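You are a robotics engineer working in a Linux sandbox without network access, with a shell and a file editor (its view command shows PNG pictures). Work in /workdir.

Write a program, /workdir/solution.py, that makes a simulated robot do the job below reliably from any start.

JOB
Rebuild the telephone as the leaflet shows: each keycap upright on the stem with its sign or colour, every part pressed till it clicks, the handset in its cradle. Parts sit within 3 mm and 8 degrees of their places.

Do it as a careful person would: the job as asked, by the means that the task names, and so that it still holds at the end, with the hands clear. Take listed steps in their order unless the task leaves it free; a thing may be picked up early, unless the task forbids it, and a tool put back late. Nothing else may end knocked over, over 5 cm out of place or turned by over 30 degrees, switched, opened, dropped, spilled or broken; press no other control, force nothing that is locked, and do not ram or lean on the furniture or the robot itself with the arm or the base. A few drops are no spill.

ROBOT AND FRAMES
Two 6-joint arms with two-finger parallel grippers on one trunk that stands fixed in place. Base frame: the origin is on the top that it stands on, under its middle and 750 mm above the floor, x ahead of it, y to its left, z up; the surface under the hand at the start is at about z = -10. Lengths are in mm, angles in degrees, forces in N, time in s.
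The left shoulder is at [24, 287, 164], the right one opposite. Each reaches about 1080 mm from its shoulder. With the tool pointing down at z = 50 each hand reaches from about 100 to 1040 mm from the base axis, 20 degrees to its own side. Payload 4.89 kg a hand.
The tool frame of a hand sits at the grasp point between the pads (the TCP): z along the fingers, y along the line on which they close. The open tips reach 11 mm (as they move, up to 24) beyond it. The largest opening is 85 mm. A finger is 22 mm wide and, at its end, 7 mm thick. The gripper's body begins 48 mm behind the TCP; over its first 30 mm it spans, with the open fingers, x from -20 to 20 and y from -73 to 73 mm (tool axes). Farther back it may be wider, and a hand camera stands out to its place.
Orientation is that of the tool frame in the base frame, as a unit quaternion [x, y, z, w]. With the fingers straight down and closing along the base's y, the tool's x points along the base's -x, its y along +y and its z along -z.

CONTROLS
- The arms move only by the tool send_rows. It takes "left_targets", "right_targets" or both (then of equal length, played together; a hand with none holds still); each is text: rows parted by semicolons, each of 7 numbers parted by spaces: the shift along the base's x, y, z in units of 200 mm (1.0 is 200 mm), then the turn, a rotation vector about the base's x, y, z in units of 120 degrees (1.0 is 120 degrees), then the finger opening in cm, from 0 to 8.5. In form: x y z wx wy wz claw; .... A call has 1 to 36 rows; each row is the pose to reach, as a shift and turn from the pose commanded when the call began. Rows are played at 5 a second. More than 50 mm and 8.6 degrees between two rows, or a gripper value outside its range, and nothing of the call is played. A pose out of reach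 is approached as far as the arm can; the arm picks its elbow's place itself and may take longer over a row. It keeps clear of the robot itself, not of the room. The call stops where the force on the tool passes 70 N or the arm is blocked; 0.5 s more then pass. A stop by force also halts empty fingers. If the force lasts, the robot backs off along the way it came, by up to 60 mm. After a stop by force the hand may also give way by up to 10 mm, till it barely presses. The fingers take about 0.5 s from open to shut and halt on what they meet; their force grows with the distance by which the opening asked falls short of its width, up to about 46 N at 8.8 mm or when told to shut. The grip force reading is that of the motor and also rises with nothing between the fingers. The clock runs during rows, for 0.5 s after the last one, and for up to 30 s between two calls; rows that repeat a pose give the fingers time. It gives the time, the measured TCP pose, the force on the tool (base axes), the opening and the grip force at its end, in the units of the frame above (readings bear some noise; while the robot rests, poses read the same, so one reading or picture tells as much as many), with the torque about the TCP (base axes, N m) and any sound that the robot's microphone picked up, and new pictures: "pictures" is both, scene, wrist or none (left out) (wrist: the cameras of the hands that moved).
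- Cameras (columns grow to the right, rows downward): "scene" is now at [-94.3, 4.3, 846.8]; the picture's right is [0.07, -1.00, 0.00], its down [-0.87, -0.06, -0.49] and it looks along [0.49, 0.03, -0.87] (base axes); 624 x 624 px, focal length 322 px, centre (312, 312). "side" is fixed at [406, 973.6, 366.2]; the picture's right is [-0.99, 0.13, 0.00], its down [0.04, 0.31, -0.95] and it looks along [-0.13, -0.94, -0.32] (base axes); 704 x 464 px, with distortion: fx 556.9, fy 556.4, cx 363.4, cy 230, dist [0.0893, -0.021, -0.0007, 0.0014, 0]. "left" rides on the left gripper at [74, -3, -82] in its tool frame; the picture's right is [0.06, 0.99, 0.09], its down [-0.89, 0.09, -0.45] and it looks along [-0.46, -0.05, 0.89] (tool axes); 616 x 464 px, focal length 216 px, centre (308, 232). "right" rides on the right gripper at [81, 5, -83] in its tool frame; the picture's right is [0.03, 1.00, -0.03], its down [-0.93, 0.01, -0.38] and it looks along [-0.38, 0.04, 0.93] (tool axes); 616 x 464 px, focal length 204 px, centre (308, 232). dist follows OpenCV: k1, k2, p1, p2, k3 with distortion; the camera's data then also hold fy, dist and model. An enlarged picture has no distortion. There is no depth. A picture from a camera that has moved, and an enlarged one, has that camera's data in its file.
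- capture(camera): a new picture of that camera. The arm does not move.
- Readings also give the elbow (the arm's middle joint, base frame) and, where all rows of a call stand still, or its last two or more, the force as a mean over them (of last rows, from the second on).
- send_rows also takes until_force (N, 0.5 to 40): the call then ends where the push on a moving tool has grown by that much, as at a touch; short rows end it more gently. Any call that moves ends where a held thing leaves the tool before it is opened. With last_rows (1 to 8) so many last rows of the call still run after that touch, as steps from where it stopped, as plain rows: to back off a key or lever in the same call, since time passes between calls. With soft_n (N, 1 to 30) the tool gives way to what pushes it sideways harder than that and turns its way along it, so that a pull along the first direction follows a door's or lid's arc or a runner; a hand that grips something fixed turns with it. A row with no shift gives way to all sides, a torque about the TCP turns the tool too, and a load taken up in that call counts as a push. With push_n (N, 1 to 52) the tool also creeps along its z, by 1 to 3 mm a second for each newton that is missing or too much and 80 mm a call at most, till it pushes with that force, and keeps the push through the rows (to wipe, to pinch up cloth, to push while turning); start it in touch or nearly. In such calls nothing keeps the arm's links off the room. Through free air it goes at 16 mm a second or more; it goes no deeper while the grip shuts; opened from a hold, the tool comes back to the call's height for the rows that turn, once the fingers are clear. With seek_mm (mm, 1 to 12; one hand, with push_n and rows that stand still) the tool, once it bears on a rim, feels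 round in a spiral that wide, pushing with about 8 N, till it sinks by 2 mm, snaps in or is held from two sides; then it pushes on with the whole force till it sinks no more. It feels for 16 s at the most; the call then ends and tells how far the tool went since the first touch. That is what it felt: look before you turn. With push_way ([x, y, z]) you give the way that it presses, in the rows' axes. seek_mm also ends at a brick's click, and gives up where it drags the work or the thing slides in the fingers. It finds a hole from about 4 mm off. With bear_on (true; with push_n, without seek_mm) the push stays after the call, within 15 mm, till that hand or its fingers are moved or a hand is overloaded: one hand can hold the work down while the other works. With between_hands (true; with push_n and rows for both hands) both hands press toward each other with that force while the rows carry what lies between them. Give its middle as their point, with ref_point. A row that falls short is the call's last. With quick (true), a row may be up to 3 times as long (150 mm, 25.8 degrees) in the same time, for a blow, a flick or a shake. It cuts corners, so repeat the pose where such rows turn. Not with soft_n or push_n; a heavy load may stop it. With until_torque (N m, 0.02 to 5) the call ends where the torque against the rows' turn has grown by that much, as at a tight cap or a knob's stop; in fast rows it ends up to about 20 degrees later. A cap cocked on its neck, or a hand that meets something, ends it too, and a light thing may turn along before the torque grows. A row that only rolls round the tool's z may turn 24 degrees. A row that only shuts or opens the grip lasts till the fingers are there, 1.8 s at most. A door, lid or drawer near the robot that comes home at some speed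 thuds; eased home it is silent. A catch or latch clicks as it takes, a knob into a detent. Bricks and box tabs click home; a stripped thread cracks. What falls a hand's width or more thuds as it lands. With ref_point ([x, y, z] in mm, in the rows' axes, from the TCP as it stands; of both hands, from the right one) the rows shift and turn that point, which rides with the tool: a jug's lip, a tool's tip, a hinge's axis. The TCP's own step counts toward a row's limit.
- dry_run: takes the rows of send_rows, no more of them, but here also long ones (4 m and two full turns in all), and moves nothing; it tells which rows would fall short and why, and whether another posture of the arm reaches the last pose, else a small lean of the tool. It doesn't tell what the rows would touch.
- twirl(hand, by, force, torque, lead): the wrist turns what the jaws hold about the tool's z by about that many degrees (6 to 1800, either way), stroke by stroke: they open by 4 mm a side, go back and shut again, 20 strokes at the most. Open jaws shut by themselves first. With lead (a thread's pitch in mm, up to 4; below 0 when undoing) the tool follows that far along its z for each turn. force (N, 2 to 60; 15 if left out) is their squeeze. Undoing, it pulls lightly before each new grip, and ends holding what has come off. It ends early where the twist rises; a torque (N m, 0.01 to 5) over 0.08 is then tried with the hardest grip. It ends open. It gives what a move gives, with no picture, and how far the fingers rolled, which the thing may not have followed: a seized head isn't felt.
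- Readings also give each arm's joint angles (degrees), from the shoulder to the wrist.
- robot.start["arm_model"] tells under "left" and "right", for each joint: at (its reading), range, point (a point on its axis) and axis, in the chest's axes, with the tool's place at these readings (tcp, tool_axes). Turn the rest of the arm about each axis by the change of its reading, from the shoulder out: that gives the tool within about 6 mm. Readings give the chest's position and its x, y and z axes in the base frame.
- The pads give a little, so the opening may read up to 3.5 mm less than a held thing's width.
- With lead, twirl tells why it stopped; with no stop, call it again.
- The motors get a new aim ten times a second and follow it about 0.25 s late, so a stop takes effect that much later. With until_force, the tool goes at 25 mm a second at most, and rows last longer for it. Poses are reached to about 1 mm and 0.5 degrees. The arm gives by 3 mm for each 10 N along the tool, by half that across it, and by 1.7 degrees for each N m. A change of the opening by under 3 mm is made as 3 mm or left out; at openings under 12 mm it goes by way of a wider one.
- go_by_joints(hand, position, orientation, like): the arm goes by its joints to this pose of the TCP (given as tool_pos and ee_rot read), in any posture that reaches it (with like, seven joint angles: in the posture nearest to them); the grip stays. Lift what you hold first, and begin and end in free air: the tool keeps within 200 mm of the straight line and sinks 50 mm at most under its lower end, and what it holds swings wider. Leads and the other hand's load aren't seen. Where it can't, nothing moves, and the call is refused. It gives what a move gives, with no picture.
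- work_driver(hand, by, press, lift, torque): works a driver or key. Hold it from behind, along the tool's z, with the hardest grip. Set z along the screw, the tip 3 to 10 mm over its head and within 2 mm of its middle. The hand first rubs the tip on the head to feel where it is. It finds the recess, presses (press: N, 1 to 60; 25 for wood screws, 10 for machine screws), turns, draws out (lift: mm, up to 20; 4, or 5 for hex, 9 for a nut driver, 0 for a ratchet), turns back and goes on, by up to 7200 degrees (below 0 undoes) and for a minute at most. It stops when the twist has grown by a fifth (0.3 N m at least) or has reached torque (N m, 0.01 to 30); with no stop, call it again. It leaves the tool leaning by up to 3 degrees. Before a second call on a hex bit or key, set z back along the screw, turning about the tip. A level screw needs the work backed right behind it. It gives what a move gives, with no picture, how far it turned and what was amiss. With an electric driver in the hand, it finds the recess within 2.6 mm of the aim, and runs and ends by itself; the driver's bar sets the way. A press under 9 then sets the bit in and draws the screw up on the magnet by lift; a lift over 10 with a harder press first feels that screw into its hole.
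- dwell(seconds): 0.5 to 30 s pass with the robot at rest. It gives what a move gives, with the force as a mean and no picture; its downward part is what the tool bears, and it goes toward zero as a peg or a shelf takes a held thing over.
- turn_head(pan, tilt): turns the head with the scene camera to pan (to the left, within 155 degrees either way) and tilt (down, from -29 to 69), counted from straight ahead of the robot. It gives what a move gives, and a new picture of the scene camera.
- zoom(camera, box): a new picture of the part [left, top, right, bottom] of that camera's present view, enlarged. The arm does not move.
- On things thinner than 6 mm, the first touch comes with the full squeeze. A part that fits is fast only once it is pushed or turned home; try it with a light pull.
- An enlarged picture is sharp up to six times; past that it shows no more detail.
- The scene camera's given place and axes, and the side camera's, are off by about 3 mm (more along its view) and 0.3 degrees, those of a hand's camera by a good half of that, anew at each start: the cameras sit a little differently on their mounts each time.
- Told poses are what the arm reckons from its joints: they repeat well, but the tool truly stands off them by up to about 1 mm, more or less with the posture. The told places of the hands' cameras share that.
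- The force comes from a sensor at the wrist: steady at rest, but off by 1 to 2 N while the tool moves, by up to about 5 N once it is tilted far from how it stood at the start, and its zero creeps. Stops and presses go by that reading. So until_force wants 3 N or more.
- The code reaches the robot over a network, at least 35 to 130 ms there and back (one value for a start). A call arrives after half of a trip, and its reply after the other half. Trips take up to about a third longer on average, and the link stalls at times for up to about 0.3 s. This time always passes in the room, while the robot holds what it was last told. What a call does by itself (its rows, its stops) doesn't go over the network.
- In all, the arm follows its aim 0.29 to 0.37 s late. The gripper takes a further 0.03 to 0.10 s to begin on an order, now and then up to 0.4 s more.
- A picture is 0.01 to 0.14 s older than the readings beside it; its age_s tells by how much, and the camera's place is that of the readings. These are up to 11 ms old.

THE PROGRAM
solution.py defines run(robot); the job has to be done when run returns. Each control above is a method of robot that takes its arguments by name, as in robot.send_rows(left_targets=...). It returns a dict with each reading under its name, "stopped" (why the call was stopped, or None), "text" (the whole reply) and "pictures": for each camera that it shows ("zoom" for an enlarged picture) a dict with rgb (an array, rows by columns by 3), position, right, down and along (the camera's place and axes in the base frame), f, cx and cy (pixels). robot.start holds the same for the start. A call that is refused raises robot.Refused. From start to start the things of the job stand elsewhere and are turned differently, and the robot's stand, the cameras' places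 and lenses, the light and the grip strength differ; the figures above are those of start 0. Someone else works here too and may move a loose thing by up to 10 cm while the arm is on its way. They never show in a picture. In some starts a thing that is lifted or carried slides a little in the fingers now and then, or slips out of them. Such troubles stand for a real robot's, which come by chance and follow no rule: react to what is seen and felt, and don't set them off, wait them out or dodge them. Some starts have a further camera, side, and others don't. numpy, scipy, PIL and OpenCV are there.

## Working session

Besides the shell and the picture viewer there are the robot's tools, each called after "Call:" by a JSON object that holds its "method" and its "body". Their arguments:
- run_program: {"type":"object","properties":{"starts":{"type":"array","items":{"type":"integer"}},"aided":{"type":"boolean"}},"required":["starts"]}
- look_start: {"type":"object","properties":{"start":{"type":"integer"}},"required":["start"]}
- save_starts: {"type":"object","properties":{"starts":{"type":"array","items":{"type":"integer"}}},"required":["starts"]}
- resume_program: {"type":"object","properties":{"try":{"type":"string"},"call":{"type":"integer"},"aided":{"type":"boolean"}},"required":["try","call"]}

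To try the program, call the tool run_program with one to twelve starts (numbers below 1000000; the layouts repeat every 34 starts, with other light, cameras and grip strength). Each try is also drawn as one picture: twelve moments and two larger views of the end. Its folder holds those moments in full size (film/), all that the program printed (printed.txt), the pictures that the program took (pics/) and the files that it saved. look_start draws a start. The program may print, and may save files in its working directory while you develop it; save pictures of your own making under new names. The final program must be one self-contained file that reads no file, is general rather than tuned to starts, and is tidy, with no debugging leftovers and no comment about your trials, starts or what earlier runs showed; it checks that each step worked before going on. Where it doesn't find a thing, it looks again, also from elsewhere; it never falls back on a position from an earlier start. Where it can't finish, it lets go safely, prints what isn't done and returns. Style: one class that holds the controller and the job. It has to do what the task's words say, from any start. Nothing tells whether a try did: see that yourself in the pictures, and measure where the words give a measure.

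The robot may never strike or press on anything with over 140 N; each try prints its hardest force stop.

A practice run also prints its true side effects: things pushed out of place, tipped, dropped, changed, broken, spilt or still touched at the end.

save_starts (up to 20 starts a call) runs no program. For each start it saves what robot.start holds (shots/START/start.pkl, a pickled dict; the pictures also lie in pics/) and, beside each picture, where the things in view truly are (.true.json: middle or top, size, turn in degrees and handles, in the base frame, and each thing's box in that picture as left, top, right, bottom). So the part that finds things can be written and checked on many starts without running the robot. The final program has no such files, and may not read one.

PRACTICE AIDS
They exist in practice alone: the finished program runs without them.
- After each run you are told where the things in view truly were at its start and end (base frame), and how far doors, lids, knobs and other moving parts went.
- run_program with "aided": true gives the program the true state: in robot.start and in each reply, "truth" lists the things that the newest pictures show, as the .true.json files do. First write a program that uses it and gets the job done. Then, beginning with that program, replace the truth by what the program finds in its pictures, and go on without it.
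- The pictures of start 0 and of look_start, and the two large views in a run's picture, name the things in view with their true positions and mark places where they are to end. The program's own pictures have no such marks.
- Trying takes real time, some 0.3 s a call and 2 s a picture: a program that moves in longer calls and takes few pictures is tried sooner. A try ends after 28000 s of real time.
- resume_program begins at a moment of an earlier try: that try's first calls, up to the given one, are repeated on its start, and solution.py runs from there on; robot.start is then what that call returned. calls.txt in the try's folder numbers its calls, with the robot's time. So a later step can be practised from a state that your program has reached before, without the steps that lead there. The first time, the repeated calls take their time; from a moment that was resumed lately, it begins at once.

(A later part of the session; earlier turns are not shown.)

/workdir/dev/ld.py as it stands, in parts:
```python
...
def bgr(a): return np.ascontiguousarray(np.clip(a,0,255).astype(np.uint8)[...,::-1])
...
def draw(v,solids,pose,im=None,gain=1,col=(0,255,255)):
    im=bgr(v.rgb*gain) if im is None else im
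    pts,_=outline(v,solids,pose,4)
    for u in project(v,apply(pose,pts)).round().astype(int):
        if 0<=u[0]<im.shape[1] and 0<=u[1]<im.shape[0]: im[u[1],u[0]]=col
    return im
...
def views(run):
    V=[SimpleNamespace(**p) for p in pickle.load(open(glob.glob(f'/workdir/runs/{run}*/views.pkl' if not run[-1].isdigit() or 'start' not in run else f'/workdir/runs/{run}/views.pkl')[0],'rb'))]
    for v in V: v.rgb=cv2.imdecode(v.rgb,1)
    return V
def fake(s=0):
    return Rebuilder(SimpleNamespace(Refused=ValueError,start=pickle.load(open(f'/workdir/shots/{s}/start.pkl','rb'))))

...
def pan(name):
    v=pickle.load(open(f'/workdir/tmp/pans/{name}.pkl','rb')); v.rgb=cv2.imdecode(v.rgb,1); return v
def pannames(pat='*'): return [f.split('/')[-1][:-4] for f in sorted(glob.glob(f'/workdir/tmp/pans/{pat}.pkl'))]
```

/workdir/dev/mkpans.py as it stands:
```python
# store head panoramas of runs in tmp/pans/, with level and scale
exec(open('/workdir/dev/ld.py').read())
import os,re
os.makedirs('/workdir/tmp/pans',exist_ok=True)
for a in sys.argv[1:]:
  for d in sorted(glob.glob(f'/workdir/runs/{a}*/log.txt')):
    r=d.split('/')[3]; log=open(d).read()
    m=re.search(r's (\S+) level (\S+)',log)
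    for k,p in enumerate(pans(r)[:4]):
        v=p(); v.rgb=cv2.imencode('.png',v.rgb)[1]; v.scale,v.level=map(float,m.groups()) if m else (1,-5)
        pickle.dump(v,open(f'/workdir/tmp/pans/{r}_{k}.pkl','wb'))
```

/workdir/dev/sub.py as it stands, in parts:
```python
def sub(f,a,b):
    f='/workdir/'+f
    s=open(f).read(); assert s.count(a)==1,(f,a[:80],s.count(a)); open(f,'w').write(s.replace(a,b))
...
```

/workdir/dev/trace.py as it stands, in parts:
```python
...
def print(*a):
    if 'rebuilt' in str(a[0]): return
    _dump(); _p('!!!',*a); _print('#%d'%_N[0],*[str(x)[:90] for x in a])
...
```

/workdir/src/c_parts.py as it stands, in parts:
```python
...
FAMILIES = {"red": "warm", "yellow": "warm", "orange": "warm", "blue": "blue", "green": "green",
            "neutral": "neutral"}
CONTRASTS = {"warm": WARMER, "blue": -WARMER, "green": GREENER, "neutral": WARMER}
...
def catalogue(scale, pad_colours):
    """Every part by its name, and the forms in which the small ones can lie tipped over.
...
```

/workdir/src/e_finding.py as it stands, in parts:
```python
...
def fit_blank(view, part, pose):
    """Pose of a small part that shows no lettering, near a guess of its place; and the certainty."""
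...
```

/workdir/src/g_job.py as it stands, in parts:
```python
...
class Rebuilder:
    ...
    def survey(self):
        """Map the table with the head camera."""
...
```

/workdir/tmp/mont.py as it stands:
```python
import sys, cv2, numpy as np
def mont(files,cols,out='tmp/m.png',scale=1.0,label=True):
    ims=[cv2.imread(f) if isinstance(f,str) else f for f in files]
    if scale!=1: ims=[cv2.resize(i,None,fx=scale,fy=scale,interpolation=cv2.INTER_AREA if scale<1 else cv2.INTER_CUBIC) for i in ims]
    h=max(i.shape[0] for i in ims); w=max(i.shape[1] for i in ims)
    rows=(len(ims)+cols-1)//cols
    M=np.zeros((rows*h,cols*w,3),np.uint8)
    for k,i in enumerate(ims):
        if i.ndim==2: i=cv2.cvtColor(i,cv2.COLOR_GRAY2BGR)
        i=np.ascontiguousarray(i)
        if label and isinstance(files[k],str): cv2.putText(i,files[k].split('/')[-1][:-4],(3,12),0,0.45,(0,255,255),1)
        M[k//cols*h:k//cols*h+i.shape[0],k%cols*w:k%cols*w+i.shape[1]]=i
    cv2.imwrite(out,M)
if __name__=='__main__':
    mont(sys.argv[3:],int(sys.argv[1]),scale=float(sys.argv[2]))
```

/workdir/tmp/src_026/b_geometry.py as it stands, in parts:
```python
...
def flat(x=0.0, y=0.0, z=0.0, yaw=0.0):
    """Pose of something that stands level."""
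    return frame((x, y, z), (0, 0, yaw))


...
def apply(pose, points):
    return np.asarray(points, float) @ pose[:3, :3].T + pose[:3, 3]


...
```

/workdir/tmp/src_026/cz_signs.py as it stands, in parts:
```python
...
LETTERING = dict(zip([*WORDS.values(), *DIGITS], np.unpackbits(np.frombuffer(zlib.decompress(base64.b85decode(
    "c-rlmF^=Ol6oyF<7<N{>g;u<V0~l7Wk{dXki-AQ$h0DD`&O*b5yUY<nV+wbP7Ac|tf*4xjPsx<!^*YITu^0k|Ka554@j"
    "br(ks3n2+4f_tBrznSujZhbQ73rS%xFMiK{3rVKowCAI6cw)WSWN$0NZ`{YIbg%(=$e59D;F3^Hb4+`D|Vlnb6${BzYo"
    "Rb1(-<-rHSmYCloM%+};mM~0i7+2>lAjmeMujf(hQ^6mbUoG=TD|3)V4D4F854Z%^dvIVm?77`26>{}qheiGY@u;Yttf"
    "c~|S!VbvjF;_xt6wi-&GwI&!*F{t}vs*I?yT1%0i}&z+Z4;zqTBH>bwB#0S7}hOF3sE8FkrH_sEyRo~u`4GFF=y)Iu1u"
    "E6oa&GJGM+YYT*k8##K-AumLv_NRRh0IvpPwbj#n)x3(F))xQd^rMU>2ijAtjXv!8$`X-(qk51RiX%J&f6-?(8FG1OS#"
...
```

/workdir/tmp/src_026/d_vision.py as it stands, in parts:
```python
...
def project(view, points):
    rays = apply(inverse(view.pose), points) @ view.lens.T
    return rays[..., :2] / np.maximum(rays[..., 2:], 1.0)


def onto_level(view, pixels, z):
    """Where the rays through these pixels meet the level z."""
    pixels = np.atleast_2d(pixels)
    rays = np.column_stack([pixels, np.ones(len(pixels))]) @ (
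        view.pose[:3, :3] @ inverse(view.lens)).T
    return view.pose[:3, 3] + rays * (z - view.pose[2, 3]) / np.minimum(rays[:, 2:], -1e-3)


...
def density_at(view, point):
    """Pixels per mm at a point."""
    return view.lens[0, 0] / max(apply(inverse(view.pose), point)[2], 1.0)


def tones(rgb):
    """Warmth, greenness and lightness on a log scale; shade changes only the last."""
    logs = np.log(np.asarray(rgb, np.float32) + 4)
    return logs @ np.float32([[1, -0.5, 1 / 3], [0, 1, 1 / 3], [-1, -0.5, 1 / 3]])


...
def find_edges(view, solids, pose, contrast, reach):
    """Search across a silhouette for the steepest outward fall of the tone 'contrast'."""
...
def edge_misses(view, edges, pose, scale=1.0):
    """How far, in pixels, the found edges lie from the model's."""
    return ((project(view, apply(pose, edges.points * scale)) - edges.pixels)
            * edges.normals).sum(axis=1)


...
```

```bash
cd /workdir && sed -n 331,640p src/g_job.py
```

```text
        top, certainty = apply(pose, (0, 0, part.height)), 1.0
        if part.name in LETTERING:
            (certainty, pose), = match_sign(self.close_up(top, 0), [part], pose, 4, np.arange(-2, 2.1, 0.5), 5)
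        elif part.name == "face plate":
            pose, certainty = fit_label(self.close_up(top, 100), pose, self.scale, (4, 1.5, 0.8))
        if certainty < 0.65:
            raise RuntimeError("it has slid in the fingers")
        return inverse(pose) @ self.tool()

    # ------------------------------------------------------------------------------ choosing grips

    def effort(self, hand, stances):
        """Roughly the seconds it takes to bring a hand to these stances."""
        return duration(stances, stances_of(hand, self.aims[hand])) + 8 * (hand != self.hand)

    def shun(self, pose):
        """Note a tool pose at which a step did not work, so that another is tried next."""
        self.bad_stances.append((self.hand, stances_of(self.hand, pose)))

    def hindrance(self, hand, poses, opening, part, lift=raised):
        """A cost for each tool pose: nothing in the open, infinite where the hand does not fit."""
        stances, carried = stances_of(hand, poses), hand_balls(opening)
        way_in = stances_of(hand, [lift(poses, height) for height in (0, CRUISE / 2, CRUISE)])
        room = clearance(hand, way_in, carried, self.surroundings(hand)).reshape(3, -1).min(axis=0)
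        fits = (room > 0) & (clearance(hand, stances, carried, self.work_blocks(part.name)) > 0)
        failures = sum(duration(stances, bad) < 0.35 for owner, bad in self.bad_stances if owner == hand)
        return np.where(fits, np.maximum(20 - room, 0) + 20 * failures, np.inf)

    def best_grip(self, part, pose):
        """The handiest grip on a part.  A direct one reaches its seat, or can roll a tipped one."""
        best, lift = SimpleNamespace(cost=np.inf, direct=False), raised if part.sag else backed
        for (reluctance, yaws, width, shift), hand in itertools.product(part.grips, SIDES):
            if best.cost < reluctance:
                break
            yaws, leans = np.array(list(itertools.product(yaws, LEANS))).T
            grips = np.array([grip_pose(part.hold, *angles, shift) for angles in zip(yaws, leans)])
            taking = stances_of(hand, pose @ grips)
            costs = (reluctance + self.effort(hand, taking)
                     + self.hindrance(hand, pose @ grips, width + GAPE, part, lift))
            if part.pitch:
                onward = np.zeros((1, len(grips)))
                direct = ((yaws % 180 == 0) & np.isin(leans - np.copysign(90, leans), LEANS)
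                          & ((grips[:, 0, 2] < 0) | (part.pitch == 180)))
                costs += np.where(direct, 0, REGRIP + 0.8 * abs(leans))
            else:
                goals = np.array([self.phone @ seat @ grips for seat in part.seats])
                onward = (self.hindrance(hand, goals, width + RELEASE, part).reshape(goals.shape[:2])
                          + duration(taking, stances_of(hand, goals).reshape(len(goals), -1, 6)))
                direct = (onward.min(axis=0) < REGRIP) & (abs(leans) <= 30) & (reluctance < MAKESHIFT)
                costs += np.where(direct, onward.min(axis=0), REGRIP) + 0.8 * abs(leans)
            index = costs.argmin()
            if costs[index] < best.cost:
                best = SimpleNamespace(
                    part=part, hand=hand, grip=grips[index], width=width, lift=lift,
                    cost=costs[index], play=1.8 if reluctance < MAKESHIFT else width / 2,
                    direct=direct[index], seat=part.seats[onward[:, index].argmin()])
        return best

    # ------------------------------------------------------------------------------ handling

    def choose(self, part):
        """The grip to take on a loose part, and the pose from which the hand goes down to it."""
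        pose = self.loose[part.name] = self.resting(self.loose[part.name])
        choice = self.best_grip(part, pose)
        if choice.cost == np.inf:
            raise RuntimeError("no hand can get at it")
        return choice, choice.lift(pose @ choice.grip, CRUISE)

    def approach(self, part):
        """Bring a hand over a part and measure it from there.  Returns the grip to take."""
        measured = False
        for _ in range(8):
            if part.name not in self.loose:
                self.search(part)
            choice, above = self.choose(part)
            distance, angle = gap(above, self.aim)
            if measured and choice.hand == self.hand and distance < 25 and angle < 12:
                return choice
            self.take_hand(choice.hand)
            self.travel(above, choice.width + GAPE)
            name, pose, certainty = self.measure(part, self.loose.pop(part.name))
            if certainty < SURE:
                raise LookupError("it is not where it was")
            measured = name == part.name
            if name in self.loose:
                self.loose[part.name] = self.loose[name]
            self.loose[name] = pose
        raise LookupError("it cannot be made out")

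    def resting(self, pose):
        """The same pose at the height of the table or of the deck, whichever is nearer."""
        drops = pose[2, 3] - np.array([self.level, self.phone[2, 3]])
        return raised(pose, -min(drops, key=abs))

    def pick(self, choice):
        """Close the fingers on a part, measure it between them and lift it."""
        part = choice.part
        goal = self.loose[part.name] @ choice.grip
        above, near = (choice.lift(goal, height) for height in (45, part.height + 3))
        self.go(line(self.aim, above) + line(above, near, 16), choice.width + GAPE)
        if self.send(line(self.aim, goal, 5) + [goal], until_force=8):
            self.shun(goal)
            raise LookupError("the fingers came down on something")
        self.set_fingers(0)
        if abs(self.width - choice.width) > choice.play:
            self.shun(goal)
            self.set_fingers(choice.width + GAPE)
            raise LookupError("the fingers did not close on it squarely")
        self.held, choice.width = choice, self.width
        del self.loose[part.name]
        choice.grip = choice.grip @ frame((inverse(goal) @ self.tool())[:3, 3] * (1, 0, 1))
        if choice.direct:
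            choice.grip = self.seen_grip()
        self.lift()

    def lift(self):
        """Raise the held part, after the least shift that brings it out from under the robot."""
        tall, low = self.surroundings(self.hand), self.work_blocks(None)[1:]
        heights = np.linspace(15, CRUISE + self.held.part.sag, 8)
        carried = self.carried_balls(self.width)

        def cost(start):
            stances = stances_of(self.hand, [start, *(self.held.lift(start, height) for height in heights)])
            return (gap(start, self.aim)[0] / 5
                    + max(8 - clearance(self.hand, stances[1:], carried, tall).min(), 0)
                    + max(-clearance(self.hand, stances[:1], carried, low)[0], 0))

        shifts = [(0, 0, 0), *np.vstack([circle(radius, 1.5, 8) for radius in (10, 20, 30, 45)])]
        start = min((flat(*shift) @ self.aim for shift in shifts), key=cost)
        if gap(start, self.aim)[0] > 1:
            self.send(line(self.aim, start, 10))
        self.send(line(self.aim, self.held.lift(self.aim, heights[-1]), 25))

    def press(self, force):
        """Push down until a click or this force, then take the load off.  Returns whether it clicked."""
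        zero = self.upward_force - STIFFNESS * self.height_over(self.aim)
        for _ in range(4):
            missing = force - (self.upward_force - zero)
            if "snap" in self.sounds or missing < 4:
                break
            self.send(line(self.aim, raised(self.aim, -missing / STIFFNESS), 3))
        self.send(line(self.aim, raised(self.aim, self.height_over(self.aim) - 0.5)))
        return "snap" in self.sounds

    def let_go(self):
        self.held = None
        self.set_fingers(self.width + RELEASE)

    def insert(self):
        """Carry the held part to its seat, push it home and let go."""
        part, seat, grip = self.held.part, self.held.seat, self.held.grip
        height = CRUISE + part.sag - self.scale * DECK_HEIGHT
        aside = flat(*-part.aside * grip[:2, 0])
        self.travel(raised(self.phone @ seat @ aside @ grip, height))
        if gap(self.seen_grip(), grip)[0] > 0.8 or abs(self.width - self.held.width) > 1.2:
            raise RuntimeError("it has slid in the fingers")
        self.track_phone(part)
        goal = self.phone @ seat @ grip
        if part.aside:
            self.travel(raised(goal, height))
        self.sounds = ""
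        above = raised(goal, height - 8)
        self.send(line(self.aim, above) + line(above, raised(goal, 1), 5), until_force=5)
        clicked = part.clicks and self.height_over(goal) < 15 and self.press(30)
        if not clicked and self.height_over(goal) > 3:
            self.shun(goal)
            raise RuntimeError("it does not slip onto its seat")
        self.let_go()
        self.rise(max(height, part.height + 15))
        if not clicked or "pop" in self.sounds:
            self.press_from_above(part, seat)
        self.seated[part.name] = seat

    def press_from_above(self, part, seat):
        """Feel with the shut fingers that a part lies on its seat, and press harder than a grip can."""
        poses = self.phone @ seat @ [grip_pose(part.height, yaw, 0) for yaw in range(0, 360, 90)]
        costs = (self.hindrance(self.hand, poses, 0, part)
                 + self.effort(self.hand, stances_of(self.hand, poses)))
        goal = poses[costs.argmin()]
        self.travel(raised(goal, 25), 0)
        self.sounds = ""
        self.send(line(self.aim, raised(goal, -5), 4), until_force=6)
        offset = abs(self.height_over(goal))
        home = offset < 4 and self.press(56) if part.clicks else offset < 2
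        self.rise(25)
        if not home:
            raise LookupError("it is not home")

    def set_down(self):
        """Put the held part on a free place of the table, where it is handy to take again."""
        part, grip = self.held.part, self.held.grip
        places = np.array([flat(x, y, self.level, yaw) for x in range(140, 600, 30)
                           for y in range(-540, 541, 30) for yaw in range(0, 360, 45)])
        blocks = self.surroundings(self.hand) + self.work_blocks(part.name)[1:]
        stances = stances_of(self.hand, places @ grip)
        for place in places[self.effort(self.hand, stances).argsort()]:
            if (distance_to(blocks, apply(place, footprint(part))).min() > 22
                    and self.hindrance(self.hand, place @ grip, self.held.width + GAPE, part)[0] < 10
                    and self.best_grip(part, place).direct):
                break
        else:
            raise RuntimeError("there is no room to put it down")
        self.travel(raised(place @ grip, CRUISE + part.sag))
        self.go(line(self.aim, raised(place @ grip, 14 + part.sag), 25))
        self.send(line(self.aim, raised(place @ grip, -1), 3), until_force=12 if part.sag else 5)
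        self.let_go()
        self.loose[part.name] = place
        self.rise(CRUISE)

    def stand_up(self, part):
        """Roll what may be this part, tipped over, by quarter turns until it stands upright."""
        handled = False
        for _ in range(8):
            form = next((name for name in part.forms if name in self.loose), None)
            if form is None or not self.hover(self.loose[form][:3, 3]):
                return
            name, pose, certainty = self.measure(self.parts[form], self.loose.pop(form))
            if certainty < SURE and handled:
                raise LookupError("it has rolled away")
            if certainty > SURE:
                self.loose[name] = pose
            if certainty > SURE and name in part.forms:
                choice, above = self.choose(self.parts[name])
                self.take_hand(choice.hand)
                self.travel(above, choice.width + GAPE)
                self.pick(choice)
                if choice.direct:
                    choice.grip = rolled(choice.part, choice.grip)
                self.set_down()
                handled = True

    def free_hand(self):
        """Lift the hand clear of the work, and put down what it holds."""
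        short = self.cruising_level + FINGERTIP - self.aim[2, 3]
        if short > 0:
            self.rise(short + 5)
        if self.held:
            self.set_down()

    def take_stock(self):
        """Look at everything if in doubt, and calibrate what is not calibrated yet."""
        if "scene" not in self.cameras:
            self.clear_view()
        if self.map_in_doubt:
            self.survey()
            self.map_in_doubt = False
        for hand in sorted(SIDES, key=lambda hand: -SIDES[hand] * self.phone[1, 3]):
            if hand not in self.corrections:
                self.take_hand(hand)
                self.calibrate_hand_camera()

    def mount(self, name):
        """Bring one part from wherever it lies to its seat."""
        for _ in range(3):
            self.pick(self.approach(self.parts[name]))
            if self.held.direct:
                return self.insert()
            self.set_down()
        raise RuntimeError("no grip on it reaches its seat")

    def clear_view(self):
        """Draw both hands back over the leaflet's top, stand the arms up and look down."""
        for self.hand in SIDES:
            x, _, z = self.aim[:3, 3]
            self.go(line(self.aim, flat(min(480 - x, 0), 0, max(400 - z, 0)) @ self.aim), 20)
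        for self.hand in SIDES:
            self.park()
        self.cameras["scene"] = view_of(self.robot.turn_head(pan=0, tilt=66)["pictures"]["scene"])

    def next_part(self, names):
        """Of the parts of one step, the handiest; one that keeps failing has to wait."""
        def cost(name):
            if name not in self.loose:
                return np.inf
            return self.best_grip(self.parts[name], self.resting(self.loose[name])).cost

        return min(names, key=lambda name: (self.setbacks[name] // 3, cost(name)))

    def work(self):
        """Mount the parts step by step, and take stock anew after each setback."""
        name = "telephone"
        for step in STEPS:
            while missing := [part for part in step if part not in self.seated]:
                try:
                    self.free_hand()
                    self.take_stock()
                    name = self.next_part(missing)
                    self.mount(name)
                    self.bad_stances.clear()
                except self.mishaps as mishap:
                    print(f"{name}: {mishap}")
                    self.setbacks[name] += 1
                    self.map_in_doubt |= isinstance(mishap, LookupError) or self.setbacks[name] > 1
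                    if self.setbacks[name] > PATIENCE:
                        return

    def rebuild(self):
        """Do the job, leave both arms standing clear with empty hands, and report."""
        self.work()
        for action in (self.free_hand, self.park):
            try:
                action()
            except self.mishaps as mishap:
                print(f"{self.hand} arm: {mishap}")
        missing = [name for step in STEPS for name in step if name not in self.seated]
        print(f"Not mounted: {', '.join(missing)}." if missing else "The telephone is rebuilt.")


def run(robot):
    Rebuilder(robot).rebuild()
```

```bash
cd /workdir && cat dev/trace.py dev/t_tip.py dev/chk.py dev/ld.py dev/sub.py build.sh; ls runs | tail -30; df -h . | tail -1
```

```text
# ======== development tracing
import time as _time, pickle as _pickle, traceback as _tb
np.set_printoptions(suppress=True, precision=2, linewidth=200)
_LOG=[]; _T0=_time.time(); _PICS=[]; _N=[0]; _TRUTH={}
def _p(*a):
    _LOG.append(' '.join(str(x) for x in a))
def _f(p): return '(%.1f %.1f %.1f|%.1f)'%(*p[:3,3],yaw_of(p))
def _wrapf(name,show):
    f=globals()[name]
    def g(*a,**k):
        r=f(*a,**k)
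        t=show(a,r)
        if t: _p('     ',name,t)
        return r
    globals()[name]=g
_wrapf('fit_outline',lambda a,r: _B[0]._in in('track_phone','seen_grip') and '%s d%s %.2f'%(_f(r[0]),_f(inverse(a[2])@r[0]),r[1]))
_wrapf('calibrate',lambda a,r: '%s %s phone %s s %.4f level %.2f'%(r[0][:3,3],turn_of(r[0]),_f(r[1]),r[2],r[1][2,3]-32*r[2]))
_wrapf('route',lambda a,r: len(r)>2 and 'via %d'%(len(r)-2))
class _Robot:
    def __init__(s,r): s._r=r; s.start=r.start; s.Refused=r.Refused
    def __getattr__(s,n):
        f=getattr(s._r,n)
        def g(**k):
            _N[0]+=1; r=f(**k)
            for t in r.get('truth') or []: _TRUTH[t['name'].split()[0]]=t
            if n=='send_rows':
                h='left' if 'left_targets' in k else 'right'
                _p('      #%d t=%.1f %s n=%d'%(_N[0],r['t'],h[0],k[h+'_targets'].count(';')+1),r[h+'_tool_pos'],'F',r[h+'_wrist_force'],'w',r[h+'_gripper_width'],r.get('heard') or '',r['stopped'] or '',{q:v for q,v in r.items() if q not in s.start and q not in('truth','heard') and 'allow' not in q and 'so far' not in q and 'mean' not in q} or '')
            return r
        return g
def _wrapm(name,show=lambda s,a,r:''):
    f=getattr(Rebuilder,name)
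    def g(s,*a,**k):
        _p('  >',name,*[getattr(x,'name',x) for x in a if isinstance(x,(str,int,float)) or hasattr(x,'name')]); s._in=name
        r=f(s,*a,**k)
        t=show(s,a,r)
        if t: _p('  <',name,t)
        return r
    setattr(Rebuilder,name,g)
for _n in 'mount insert set_down calibrate_hand_camera search press_from_above park check_hold track_phone press stand_up'.split():
    if hasattr(Rebuilder,_n): _wrapm(_n)
_wrapm('survey',lambda s,a,r:'phone %s s %.3f missing %s %s'%(_f(s.phone),s.scale,[n for n in s.parts if n not in s.loose and n not in s.seated],{n:_f(p) for n,p in s.loose.items()}))
_wrapm('approach',lambda s,a,r:'%s w %.1f lean %.0f cost %.1f direct %s'%(r.hand,r.width,np.degrees(np.arcsin(r.grip[2,0])),r.cost,r.direct))
_wrapm('measure',lambda s,a,r:'%s %s %.3f'%(r[0],_f(r[1]),r[2]))
_wrapm('pick',lambda s,a,r:'held %s'%_f(inverse(s.held.grip)))
_wrapm('seen_grip',lambda s,a,r:'%s d%.1f'%(_f(inverse(r)),gap(r,s.held.grip)[0]))
_pic=Rebuilder.picture
def _picture(s,c,b):
    v=_pic(s,c,b)
    if c!='scene':
        _PICS.append(dict(n=_N[0],tag=getattr(s,'_in',''),hand=c,rgb=v.rgb,lens=v.lens,pose=v.pose,tool=s.tool(),phone=s.phone,scale=s.scale,level=s.level,held=s.held and (s.held.part.name,s.held.grip),seated=list(s.seated),truth=dict(_TRUTH)))
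        _p('      pic %d #%d'%(len(_PICS)-1,_N[0]))
    return v
Rebuilder.picture=_picture
_print=print
def print(*a):
    if 'rebuilt' in str(a[0]): return
    _dump(); _p('!!!',*a); _print('#%d'%_N[0],*[str(x)[:90] for x in a])
_B=[]
def _dump():
    h=_B[0].held
    _pickle.dump({k:v for k,v in _B[0].__dict__.items() if k not in('robot','cameras','mishaps')}|{'held':h and SimpleNamespace(**{k:v for k,v in vars(h).items() if not callable(v)}),'reading':{k:v for k,v in _B[0].reading.items() if k!='pictures'},'truth':dict(_TRUTH)},open('state%d.pkl'%_N[0],'wb'))
def _main(b): b.rebuild()
def run(robot):
    b=Rebuilder(_Robot(robot)); _B.append(b)
    try: _main(b)
    except Exception: _dump(); _print(_tb.format_exc()[-600:])
    open('log.txt','w').write('\n'.join(_LOG)+'\n')
    for p in _PICS: p['rgb']=cv2.imencode('.png',p['rgb'])[1]
    _pickle.dump(_PICS,open('views.pkl','wb'))
    _print('seated %d t=%.0f real=%.0f cpu=%.0f'%(len(b.seated),b.reading['t'],_time.time()-_T0,_time.process_time()))

def _tip(b,name,yaws,times):
    """roll an upright part over on purpose"""
    part=b.parts[name]
    if name not in b.loose: return
    pose=b.loose.pop(name); b.hover(pose[:3,3]); pose=b.measure(part,pose)[1]@flat(yaw=yaws)
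    solid=apply(flat(yaw=-yaws),part.solids[0])
    for k in range(times):
        size=np.ptp(solid,axis=0); solid=solid-solid.min(0)-size*(.5,.5,0)
        f=SimpleNamespace(**vars(b.parts[part.forms[2]])); f.name='x'+name; f.solids=[solid]; f.height=size[2]; f.colour='none'
        f.grips=[(0,[0,180],size[1],0)]; b.parts[f.name]=f; b.loose[f.name]=pose
        c,above=b.choose(f)
        if not c.direct: _print('cannot tip',name); return
        b.take_hand(c.hand); b.travel(above,c.width+GAPE); b.pick(c)
        solid=apply(frame(turn=(0,np.copysign(90,c.grip[0,2]),0)),solid)
        c.grip=rolled(f,c.grip); b.set_down(); pose=b.loose[f.name]
        b.hover(pose[:3,3]); b._in='tipped %s %d %d %s'%(name.replace(' ','_'),yaws,k,' '.join('%.1f'%x for x in pose[:3,3])); b.close_up(apply(pose,(0,0,13)),50)
def _main(b):
    b.take_stock()
    for a in (('knob',0,2),('hook cap',90,2),('DESK',90,2),('MAID',0,1),('FOOD',90,1),('1',90,2),('2',0,1),('3',90,1)):
        try: _tip(b,*a)
        except b.mishaps as e: print(a,e); b.free_hand()
    b.park(); b.panorama("scene", 6, (1.5, 2.5, 3.5))
exec(open('/workdir/dev/ld.py').read())
for n in pannames(sys.argv[1]):
    v=pan(n); b=fake(0); b.park=lambda:0; b.panorama=lambda *a:v
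    try: b.survey()
    except LookupError as e: print(n,e); continue
    print(n,'%.3f/%.3f'%(b.scale,v.scale),''.join(c[0] for c in b.pad_colours),[k for k in b.parts if k not in b.loose])
import glob,pickle,sys,time
sys.path.insert(0,'/workdir/tmp')
from mont import mont
exec(''.join(open(f).read() for f in sorted(glob.glob('/workdir/src/*.py'))))
def load(run):
    return pickle.load(open(f'/workdir/runs/{run}/pics.pkl','rb'))
def bgr(a): return np.ascontiguousarray(np.clip(a,0,255).astype(np.uint8)[...,::-1])
RUNS=['006_start0','006_start10']+['008_start%d'%k for k in (1,2,3,4,6,8,11,12,16,18)]
def canvas(run):
    import os
    f=f'/workdir/tmp/canvas_{run}.pkl'
    if os.path.exists(f):
        d=pickle.load(open(f,'rb')); return d
    P=load(run); full=[p for p in P if p['tag']=='full'][0]
    C=cv2.resize(full['rgb'],None,fx=6,fy=6,interpolation=cv2.INTER_CUBIC)
    for p in P:
        if p['tag']=='tile':
            A=np.float32([[1,0,full['cx']*6-p['cx']],[0,1,full['cy']*6-p['cy']]]).round()
            cv2.warpAffine(p['rgb'],A,C.shape[1::-1],dst=C,borderMode=cv2.BORDER_TRANSPARENT)
    d=dict(full,rgb=C,f=full['f']*6,cx=full['cx']*6,cy=full['cy']*6)
    return d
def shrink(d,k):
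    return dict(d,rgb=cv2.resize(d['rgb'],None,fx=1/k,fy=1/k,interpolation=cv2.INTER_AREA),f=d['f']/k,cx=d['cx']/k,cy=d['cy']/k)
def truth(run):
    import json
    s=int(run.split('start')[1])%34
    T={}
    for f in glob.glob(f'/workdir/shots/{s}/pics/*.true.json'):
        j=json.load(open(f))
        for t in (j if isinstance(j,list) else j['things']): T[t['name'].split()[0]]=t
    return T
COL=dict(table=(90,110,140),neutral=(255,255,255),warm=(255,100,0),blue=(0,0,255),green=(0,200,0),dark=(40,40,40),other=(0,160,160))
def paint(ch): return np.ascontiguousarray(np.rot90(bgr(sum(ch.masks[c][...,None]*np.array(COL[c]) for c in COL))))
def draw(v,solids,pose,im=None,gain=1,col=(0,255,255)):
    im=bgr(v.rgb*gain) if im is None else im
    pts,_=outline(v,solids,pose,4)
    for u in project(v,apply(pose,pts)).round().astype(int):
        if 0<=u[0]<im.shape[1] and 0<=u[1]<im.shape[0]: im[u[1],u[0]]=col
    return im
def v0(p):
    v=view_of(p); v.pose=v.pose@frame([-1.489,1.499,-0.169],[-0.103,-0.014,-0.136]); return v
np.set_printoptions(suppress=True,precision=2,linewidth=200)
def views(run):
    V=[SimpleNamespace(**p) for p in pickle.load(open(glob.glob(f'/workdir/runs/{run}*/views.pkl' if not run[-1].isdigit() or 'start' not in run else f'/workdir/runs/{run}/views.pkl')[0],'rb'))]
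    for v in V: v.rgb=cv2.imdecode(v.rgb,1)
    return V
def fake(s=0):
    return Rebuilder(SimpleNamespace(Refused=ValueError,start=pickle.load(open(f'/workdir/shots/{s}/start.pkl','rb'))))

def state(run,n):
    b=fake(int(run.split('start')[1])%34); b.__dict__.update(pickle.load(open(f'/workdir/runs/{run}/state{n}.pkl','rb'))); return b
_state0=state
def state(run,n):
    b=_state0(run,n); b.parts=catalogue(b.scale,b.pad_colours)
    if b.held: b.held.lift=raised if b.held.part.sag else backed
    return b
import __main__
class Refused(Exception): pass
__main__.Refused=Refused
import json
def pans(run):
    """all head panoramas of a run, from its pics folder"""
    out=[];cur=[]
    for f in sorted(glob.glob(f'/workdir/runs/{run}/pics/*zoom.json'),key=lambda f:int(f.split('/')[-1].split('_')[0])):
        j=json.load(open(f))
        if j['position'][2]>800 and abs(j['position'][1])<30: cur.append((f,j))
        if len(cur)==18: out.append(cur); cur=[]
    def make(cur):
        ims=[cv2.imread(f[:-4]+'png')[...,::-1] for f,_ in cur]
        return view_of(dict(cur[0][1],rgb=np.vstack([np.hstack(ims[6*k:6*k+6]) for k in range(3)])))
    return [lambda c=c: make(c) for c in out]
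def pan(name):
    v=pickle.load(open(f'/workdir/tmp/pans/{name}.pkl','rb')); v.rgb=cv2.imdecode(v.rgb,1); return v
def pannames(pat='*'): return [f.split('/')[-1][:-4] for f in sorted(glob.glob(f'/workdir/tmp/pans/{pat}.pkl'))]
def sub(f,a,b):
    f='/workdir/'+f
    s=open(f).read(); assert s.count(a)==1,(f,a[:80],s.count(a)); open(f,'w').write(s.replace(a,b))
def redef(f,name,new):
    """replace a function or method by name"""
    import ast
    f='/workdir/'+f; s=open(f).read(); L=s.split('\n')
    n,=[n for n in ast.walk(ast.parse(s)) if isinstance(n,ast.FunctionDef) and n.name==name]
    L[n.lineno-1:n.end_lineno+(not new)]=new.strip('\n').split('\n') if new else []
    open(f,'w').write('\n'.join(L))
G='src/g_job.py'; F='src/f_arms.py'; E='src/e_finding.py'; D='src/d_vision.py'; C='src/c_parts.py'; B='src/b_geometry.py'; A='src/a_head.py'
#!/bin/bash
# build.sh [extra dev files]  -> solution.py
cd /workdir; cat src/*.py "$@" > solution.py; python -c "import ast;ast.parse(open('solution.py').read())"
020_start3
020_start4
020_start5
020_start6
020_start7
020_start8
021_start10
021_start11
021_start12
021_start13
021_start14
021_start15
021_start16
021_start9
022_start17
022_start18
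022_start19
022_start3
022_start4
022_start6
022_start7
022_start8
026_start34
026_start35
026_start36
026_start37
026_start38
026_start45
026_start47
026_start50
/dev/vda        252G  5.1G   77G   7% /
```

```bash
cd /workdir && cat > dev/chk.py <<'EOF'
exec(open('/workdir/dev/ld.py').read())
for n in pannames(sys.argv[1]):
    v=pan(n); b=fake(0); b.park=lambda:0; b.panorama=lambda *a:v
    t=time.time()
    try: b.survey()
    except LookupError as e: print(n,e); continue
    print(n,'%.3f/%.3f'%(b.scale,v.scale),''.join(c[0] for c in b.pad_colours),'missing',[k for k,p in b.parts.items() if k not in b.loose and not p.pitch],'forms',[k for k in b.loose if b.parts[k].pitch],'%.0fs'%(time.time()-t))
EOF
python - <<'EOF'
exec(open('dev/sub.py').read())
# for the probe: only upright readings in the survey
s=open('dev/t_tip.py').read()
if '_ex0' not in s:
    s+='''
_ex0=examine
def examine(view,parts,family,pose,reach,tipped=True): return _ex0(view,parts,family,pose,reach,False)
'''
    open('dev/t_tip.py','w').write(s)
EOF
./build.sh dev/trace.py dev/t_tip.py; sed -n '/^def fit_part/,/^def match_shape/p' tmp/src_026/e_finding.py
```

```text
def fit_part(view, part, pose, reach):
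    """Pose of an unlettered part that lies within reach of a guess, and the certainty."""
    reaches = [step for step in (12, 12, 6, 6, 3, 3) if step <= reach]
    if part.name == "knob":
        pose, share = fit_outline(view, part.solids, pose, WARMER, [*reaches, 1.5], (0, 1))
        return pose, share ** 0.7
    if part.name == "hook cap":
        pose, _ = fit_outline(view, part.solids, pose, WARMER, reaches)
        pose = align(view, part.solids, pose, WARMER, 6)
        pose, share = fit_outline(view, part.solids, pose, WARMER, (0.8, 0.6))
        unevenness = tones(rectify(view, raised(pose, part.height), (8, 14), 2))[..., 2].std()
        return pose, share ** 0.5 - max(unevenness - 0.1, 0)
    pose, _ = fit_outline(view, part.solids, pose, BLACKER, reaches)
    pose = align(view, part.solids, pose, BLACKER, 30)
    pose, share = fit_outline(view, part.solids, pose, BLACKER, (3, 3))
    if part.name == "face plate":
        pose, label_share = fit_label(view, pose, part.scale, (3, 1.5, 0.8))
        share = min(1.4 * share, label_share)
    return pose, share ** 0.3


def examine(view, parts, family, pose):
    """Name, pose and certainty of the small part of this colour family near a pose."""
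    keys = [parts[name] for name in LETTERING if FAMILIES[parts[name].colour] == family]
    readings = [read_key(view, keys, pose, 8)]
    blank = parts.get({"warm": "knob", "neutral": "hook cap"}.get(family))
    if blank and readings[0][2] < SURE:
        readings += [(blank.name, *fit_part(view, blank, pose @ flat(yaw=yaw), 6))
                     for yaw in (90, 60, 120)]
    return max(readings, key=lambda reading: reading[2])


def match_shape(chart, part):
```

Call:
{"method": "run_program", "body": {"starts": [0,2,4], "aided": true}}

```text
start 0: the program ran to its end; ended at 349 s after 222 calls; force stops 0; side effects: none; picture: runs/027_start0/film.png
truly, at the start (base frame, mm): telephone base middle [316.0, 115.0, 10.0], turned -87.0 degrees; washed handset middle [453.0, 411.0, 7.0], turned -177.0 degrees; one keycap middle [259.0, 357.0, -3.0], turned 57.0 degrees; two keycap middle [171.0, 416.0, -3.0], turned -175.0 degrees; three keycap middle [411.0, -35.0, -3.0], turned -83.0 degrees; four keycap middle [196.0, 345.0, -3.0], turned 63.0 degrees; five keycap middle [179.0, 114.0, -3.0], turned -23.0 degrees; six keycap middle [467.0, -46.0, -3.0], turned -5.0 degrees; seven keycap middle [279.0, -202.0, -3.0], turned 145.0 degrees; eight keycap middle [138.0, 22.0, -3.0], turned -39.0 degrees; nine keycap middle [284.0, 315.0, -3.0], turned -89.0 degrees; star keycap middle [151.0, 288.0, -3.0], turned 52.0 degrees; zero keycap middle [267.0, -29.0, -3.0], turned -37.0 degrees; hash keycap middle [330.0, 447.0, -3.0], turned 140.0 degrees; help keycap middle [224.0, -44.0, -3.0], turned -146.0 degrees; reception keycap middle [96.0, 242.0, -3.0], turned -123.0 degrees
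truly, at the end (base frame, mm): telephone base middle [316.0, 115.0, 10.0], turned -87.0 degrees; washed handset middle [453.0, 411.0, 7.0], turned -177.0 degrees; one keycap middle [294.0, 395.0, -3.0], turned -20.0 degrees; two keycap middle [533.0, 419.0, -1.0], turned 174.0 degrees; three keycap middle [141.0, -180.0, -3.0], turned -45.0 degrees; four keycap middle [196.0, 345.0, -3.0], turned 63.0 degrees; five keycap middle [179.0, 114.0, -3.0], turned -23.0 degrees; six keycap middle [467.0, -46.0, -3.0], turned -5.0 degrees; seven keycap middle [279.0, -202.0, -3.0], turned 145.0 degrees; eight keycap middle [138.0, 22.0, -3.0], turned -39.0 degrees; nine keycap middle [284.0, 315.0, -3.0], turned -89.0 degrees; star keycap middle [151.0, 288.0, -3.0], turned 52.0 degrees; zero keycap middle [267.0, -29.0, -3.0], turned -37.0 degrees; hash keycap middle [330.0, 447.0, -3.0], turned 140.0 degrees; help keycap middle [224.0, -44.0, -3.0], turned -146.0 degrees; reception keycap middle [141.0, -61.0, -3.0], turned -93.0 degrees
seated 0 t=348 real=253 cpu=13

start 2: the program ran to its end; ended at 342 s after 210 calls; force stops 0; side effects: none; picture: runs/027_start2/film.png
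truly, at the start (base frame, mm): telephone base middle [303.0, 148.0, 15.0], turned -92.0 degrees; washed handset middle [264.0, 585.0, 12.0], turned 135.0 degrees; one keycap middle [322.0, 383.0, 2.0], turned -46.0 degrees; two keycap middle [435.0, -100.0, 2.0], turned 133.0 degrees; three keycap middle [122.0, 116.0, 2.0], turned -45.0 degrees; four keycap middle [199.0, -111.0, 2.0], turned -64.0 degrees; five keycap middle [110.0, 285.0, 2.0], turned -55.0 degrees; six keycap middle [152.0, 339.0, 2.0], turned -111.0 degrees; seven keycap middle [305.0, -65.0, 2.0], turned -98.0 degrees; eight keycap middle [67.0, 159.0, 2.0], turned 158.0 degrees; nine keycap middle [196.0, 426.0, 2.0], turned 82.0 degrees; star keycap middle [34.0, -97.0, 2.0], turned -63.0 degrees; zero keycap middle [266.0, 396.0, 2.0], turned 119.0 degrees; hash keycap middle [436.0, -322.0, 2.0], turned 104.0 degrees; help keycap middle [318.0, 448.0, 2.0], turned 15.0 degrees; reception keycap middle [424.0, 290.0, 2.0], turned -86.0 degrees
truly, at the end (base frame, mm): 
#61 ('knob', 0, 2) the fingers did not close on it squarely
#190 ('3', 90, 1) the fingers did not close on it squarely
seated 0 t=340 real=248 cpu=13

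start 4: the program ran to its end; ended at 345 s after 222 calls; force stops 0; side effects: none; picture: runs/027_start4/film.png
truly, at the start (base frame, mm): telephone base middle [297.0, 10.0, 16.0], turned 15.0 degrees; washed handset middle [231.0, 369.0, 13.0], turned -91.0 degrees; one keycap middle [256.0, -358.0, 2.0], turned -78.0 degrees; two keycap middle [431.0, -270.0, 2.0], turned -143.0 degrees; three keycap middle [247.0, 199.0, 2.0], turned 23.0 degrees; four keycap middle [429.0, 263.0, 2.0], turned 129.0 degrees; five keycap middle [224.0, 148.0, 2.0], turned -175.0 degrees; six keycap middle [197.0, 256.0, 2.0], turned -19.0 degrees; seven keycap middle [153.0, -46.0, 2.0], turned -128.0 degrees; eight keycap middle [150.0, -155.0, 2.0], turned 68.0 degrees; nine keycap middle [393.0, 181.0, 2.0], turned -7.0 degrees; star keycap middle [321.0, -205.0, 2.0], turned 50.0 degrees; zero keycap middle [310.0, -170.0, 2.0], turned -43.0 degrees; hash keycap middle [135.0, 19.0, 2.0], turned -82.0 degrees; help keycap middle [11.0, 99.0, 2.0], turned -15.0 degrees; reception keycap middle [169.0, 206.0, 2.0], turned 48.0 degrees
truly, at the end (base frame, mm): 
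seated 0 t=344 real=253 cpu=13
```

```bash
cd /workdir && python dev/mkpans.py 027; rm -rf runs/027*/pics; cat > tmp/t1.py <<'EOF'
exec(open('/workdir/dev/ld.py').read())
ims=[]
for r in ('027_start0','027_start2','027_start4'):
    for i,v in enumerate(views(r)):
        if v.tag.startswith('tipped'):
            im=bgr(v.rgb); cv2.putText(im,r[-1]+' %d '%i+' '.join(v.tag.split()[1:4]),(10,40),0,1.3,(0,255,255),3); ims.append(im)
print(len(ims)); mont(ims,7,scale=0.42)
EOF
python tmp/t1.py
```

```text
34
```

View /workdir/tmp/m.png

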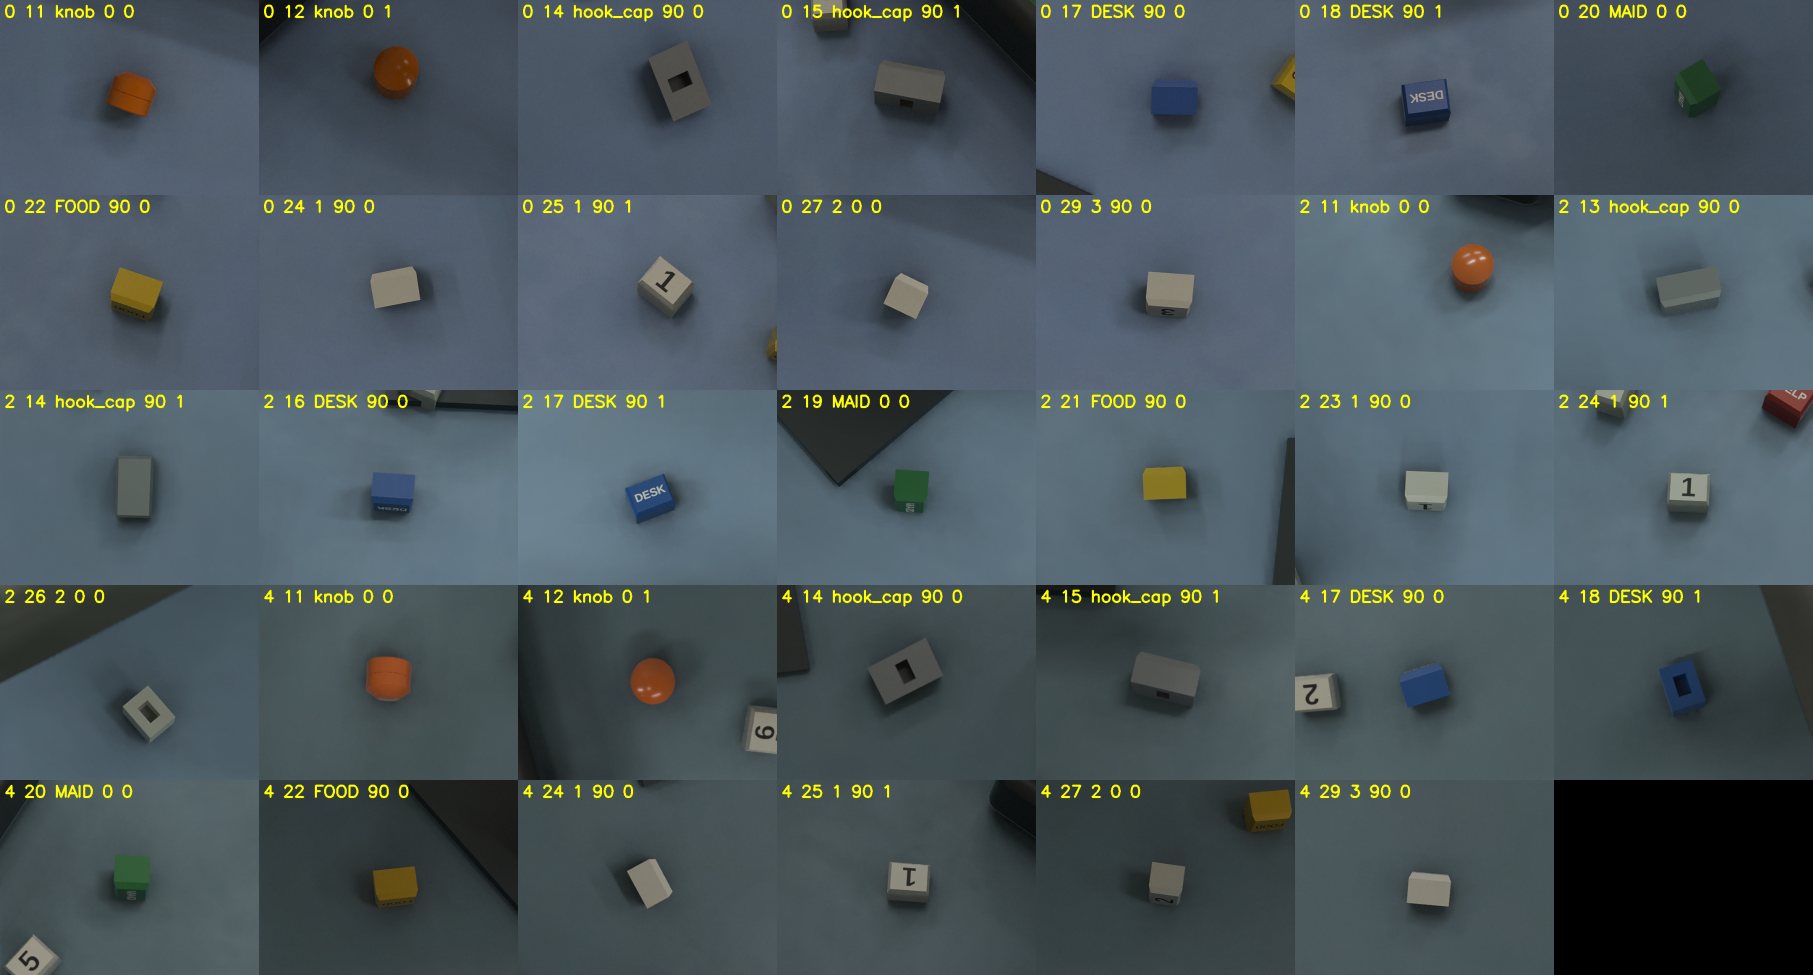

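```bash
cd /workdir && cat > tmp/t2.py <<'EOF'
exec(open('/workdir/dev/ld.py').read())
LAB={'0':{11:'knob side',12:'knob',14:'hook top',15:'hook side',17:'blue side',20:'green end',22:'warm side',24:'ivory side',27:'ivory end',29:'ivory side'},
'2':{11:'knob',13:'hook side',14:'hook',16:'blue side',19:'green end',21:'warm side',23:'ivory side',26:'ivory top'},
'4':{11:'knob side',12:'knob',14:'hook top',15:'hook side',17:'blue side',18:'blue top',20:'green end',22:'warm side',24:'ivory side',27:'ivory end',29:'ivory side'}}
FAM=dict(knob='warm',hook='neutral',blue='blue',green='green',warm='warm',ivory='neutral')
def short(n): return n.replace(' on its','').replace(' key','').replace(' cap','')
def cases():
    for s in LAB:
        V=views('027_start'+s)
        for i,l in LAB[s].items():
            v=V[i]; fam=FAM[l.split()[0]]
            t=tones(cv2.GaussianBlur(v.rgb,(0,0),12))@CONTRASTS[fam]; t[:60]=t[-60:]=-9; t[:,:110]=t[:,-100:]=-9
            m=t>(t.max()+np.median(t[100:-100,150:-150]))/2; u=np.array(ndimage.center_of_mass(m))[::-1]
            p=onto_level(v,u,v.level+8)[0]
            yield s,i,l,v,fam,flat(p[0]+1,p[1]-1,v.level,17)
if __name__=='__main__':
  ims=[]
  for s,i,l,v,fam,pose in cases():
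    parts=catalogue(v.scale,['red','blue','green','yellow']); out=[]
    for p in parts.values():
        if FAMILIES.get(p.colour)==fam and p.name not in LETTERING:
            q,c,u=fit_blank(v,p,pose)
            e=find_edges(v,p.solids,q,CONTRASTS[fam],0.8); m=abs(edge_misses(v,e,q))/density_at(v,q[:3,3])
            soft=np.exp(-(m/0.4)**2).sum()/max(e.sought,1)
            out.append((c,soft,u,short(p.name),p,q))
    out.sort(key=lambda o:-o[1])
    print(s,i,'%-11s'%l,'OK ' if out[0][3]==l else 'BAD',' | '.join('%s %.2f %.2f u%.2f'%(o[3],*o[:3]) for o in out[:3]))
    p,q=out[0][4:]; im=draw(v,p.solids,q,gain=1.6)
    a,b=project(v,apply(q,[(0,0,p.height),(14,0,p.height)])).astype(int); cv2.arrowedLine(im,tuple(a),tuple(b),(255,0,255),2)
    c=project(v,apply(q,(0,0,7))).astype(int); ims.append(cv2.getRectSubPix(im,(240,240),tuple(map(float,c))))
  mont(ims,8,scale=1)
EOF
python tmp/t2.py
```

```text
0 11 knob side   BAD warm end 0.86 0.71 u0.14 | knob end 0.76 0.64 u0.09 | knob side 0.76 0.64 u0.09
0 12 knob        OK  knob 0.95 0.89 u0.16 | knob top 0.97 0.76 u0.14 | warm end 0.72 0.45 u0.20
0 14 hook top    OK  hook top 1.00 0.97 u0.60 | hook 0.89 0.72 u0.61 | hook side 0.79 0.61 u0.60
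0 15 hook side   OK  hook side 0.99 0.92 u0.01 | ivory side 0.74 0.51 u0.01 | ivory end 0.72 0.51 u0.03
0 17 blue side   OK  blue side 0.98 0.95 u0.02 | blue end 0.86 0.70 u0.02 | blue top 0.80 0.62 u0.06
0 20 green end   OK  green end 0.96 0.91 u0.03 | green side 0.70 0.47 u0.06 | green top 0.66 0.43 u0.07
0 22 warm side   OK  warm side 0.97 0.93 u0.02 | warm top 0.92 0.84 u0.06 | warm end 0.74 0.55 u0.02
0 24 ivory side  OK  ivory side 0.88 0.76 u0.01 | ivory end 0.86 0.72 u0.01 | hook side 0.80 0.60 u0.14
0 27 ivory end   OK  ivory end 0.95 0.76 u0.01 | hook end 0.83 0.62 u0.10 | ivory top 0.77 0.52 u0.13
0 29 ivory side  OK  ivory side 0.97 0.85 u0.01 | ivory top 0.92 0.75 u0.01 | ivory end 0.71 0.50 u0.01
2 11 knob        OK  knob 0.95 0.91 u0.23 | knob top 0.96 0.83 u0.21 | warm end 0.68 0.44 u0.22
2 13 hook side   OK  hook side 0.96 0.91 u0.01 | hook top 0.70 0.50 u0.03 | ivory end 0.66 0.47 u0.01
2 14 hook        BAD hook top 1.00 0.97 u0.01 | hook 1.00 0.95 u0.01 | hook side 0.72 0.55 u0.01
2 16 blue side   OK  blue side 0.98 0.95 u0.01 | blue top 0.93 0.83 u0.10 | blue end 0.60 0.34 u0.12
2 19 green end   OK  green end 0.98 0.92 u0.02 | green top 0.79 0.58 u0.12 | green side 0.68 0.44 u0.13
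2 21 warm side   OK  warm side 0.99 0.93 u0.01 | warm end 0.86 0.72 u0.01 | knob end 0.85 0.69 u0.01
2 23 ivory side  OK  ivory side 0.98 0.85 u0.00 | ivory top 0.93 0.75 u0.01 | ivory end 0.70 0.49 u0.01
2 26 ivory top   BAD ivory side 0.00 0.00 u0.03 | ivory end 0.00 0.00 u0.03 | ivory top 0.00 0.00 u0.03
4 11 knob side   OK  knob side 0.95 0.84 u0.07 | knob end 0.95 0.84 u0.07 | warm side 0.73 0.50 u0.07
4 12 knob        OK  knob 1.00 0.96 u0.15 | knob top 1.00 0.90 u0.15 | warm side 0.65 0.40 u0.12
4 14 hook top    OK  hook top 0.87 0.74 u0.60 | hook side 0.79 0.61 u0.59 | hook 0.71 0.52 u0.59
4 15 hook side   OK  hook side 0.93 0.80 u0.02 | ivory end 0.71 0.51 u0.02 | ivory side 0.71 0.49 u0.02
4 17 blue side   OK  blue side 0.98 0.94 u0.01 | blue end 0.83 0.63 u0.02 | blue top 0.80 0.63 u0.06
4 18 blue top    OK  blue top 1.00 0.90 u0.43 | blue end 0.83 0.67 u0.44 | blue side 0.72 0.53 u0.43
4 20 green end   OK  green end 0.92 0.84 u0.02 | green top 0.74 0.51 u0.18 | green side 0.67 0.44 u0.05
4 22 warm side   OK  warm side 0.91 0.84 u0.02 | warm top 0.91 0.79 u0.02 | warm end 0.74 0.54 u0.02
4 24 ivory side  BAD hook end 0.88 0.73 u0.02 | ivory top 0.78 0.63 u0.01 | ivory end 0.81 0.63 u0.01
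4 27 ivory end   BAD ivory side 0.99 0.96 u0.02 | ivory top 0.85 0.69 u0.03 | hook top 0.82 0.65 u0.07
4 29 ivory side  OK  ivory side 0.87 0.73 u0.01 | ivory end 0.85 0.70 u0.01 | hook side 0.79 0.60 u0.25
```

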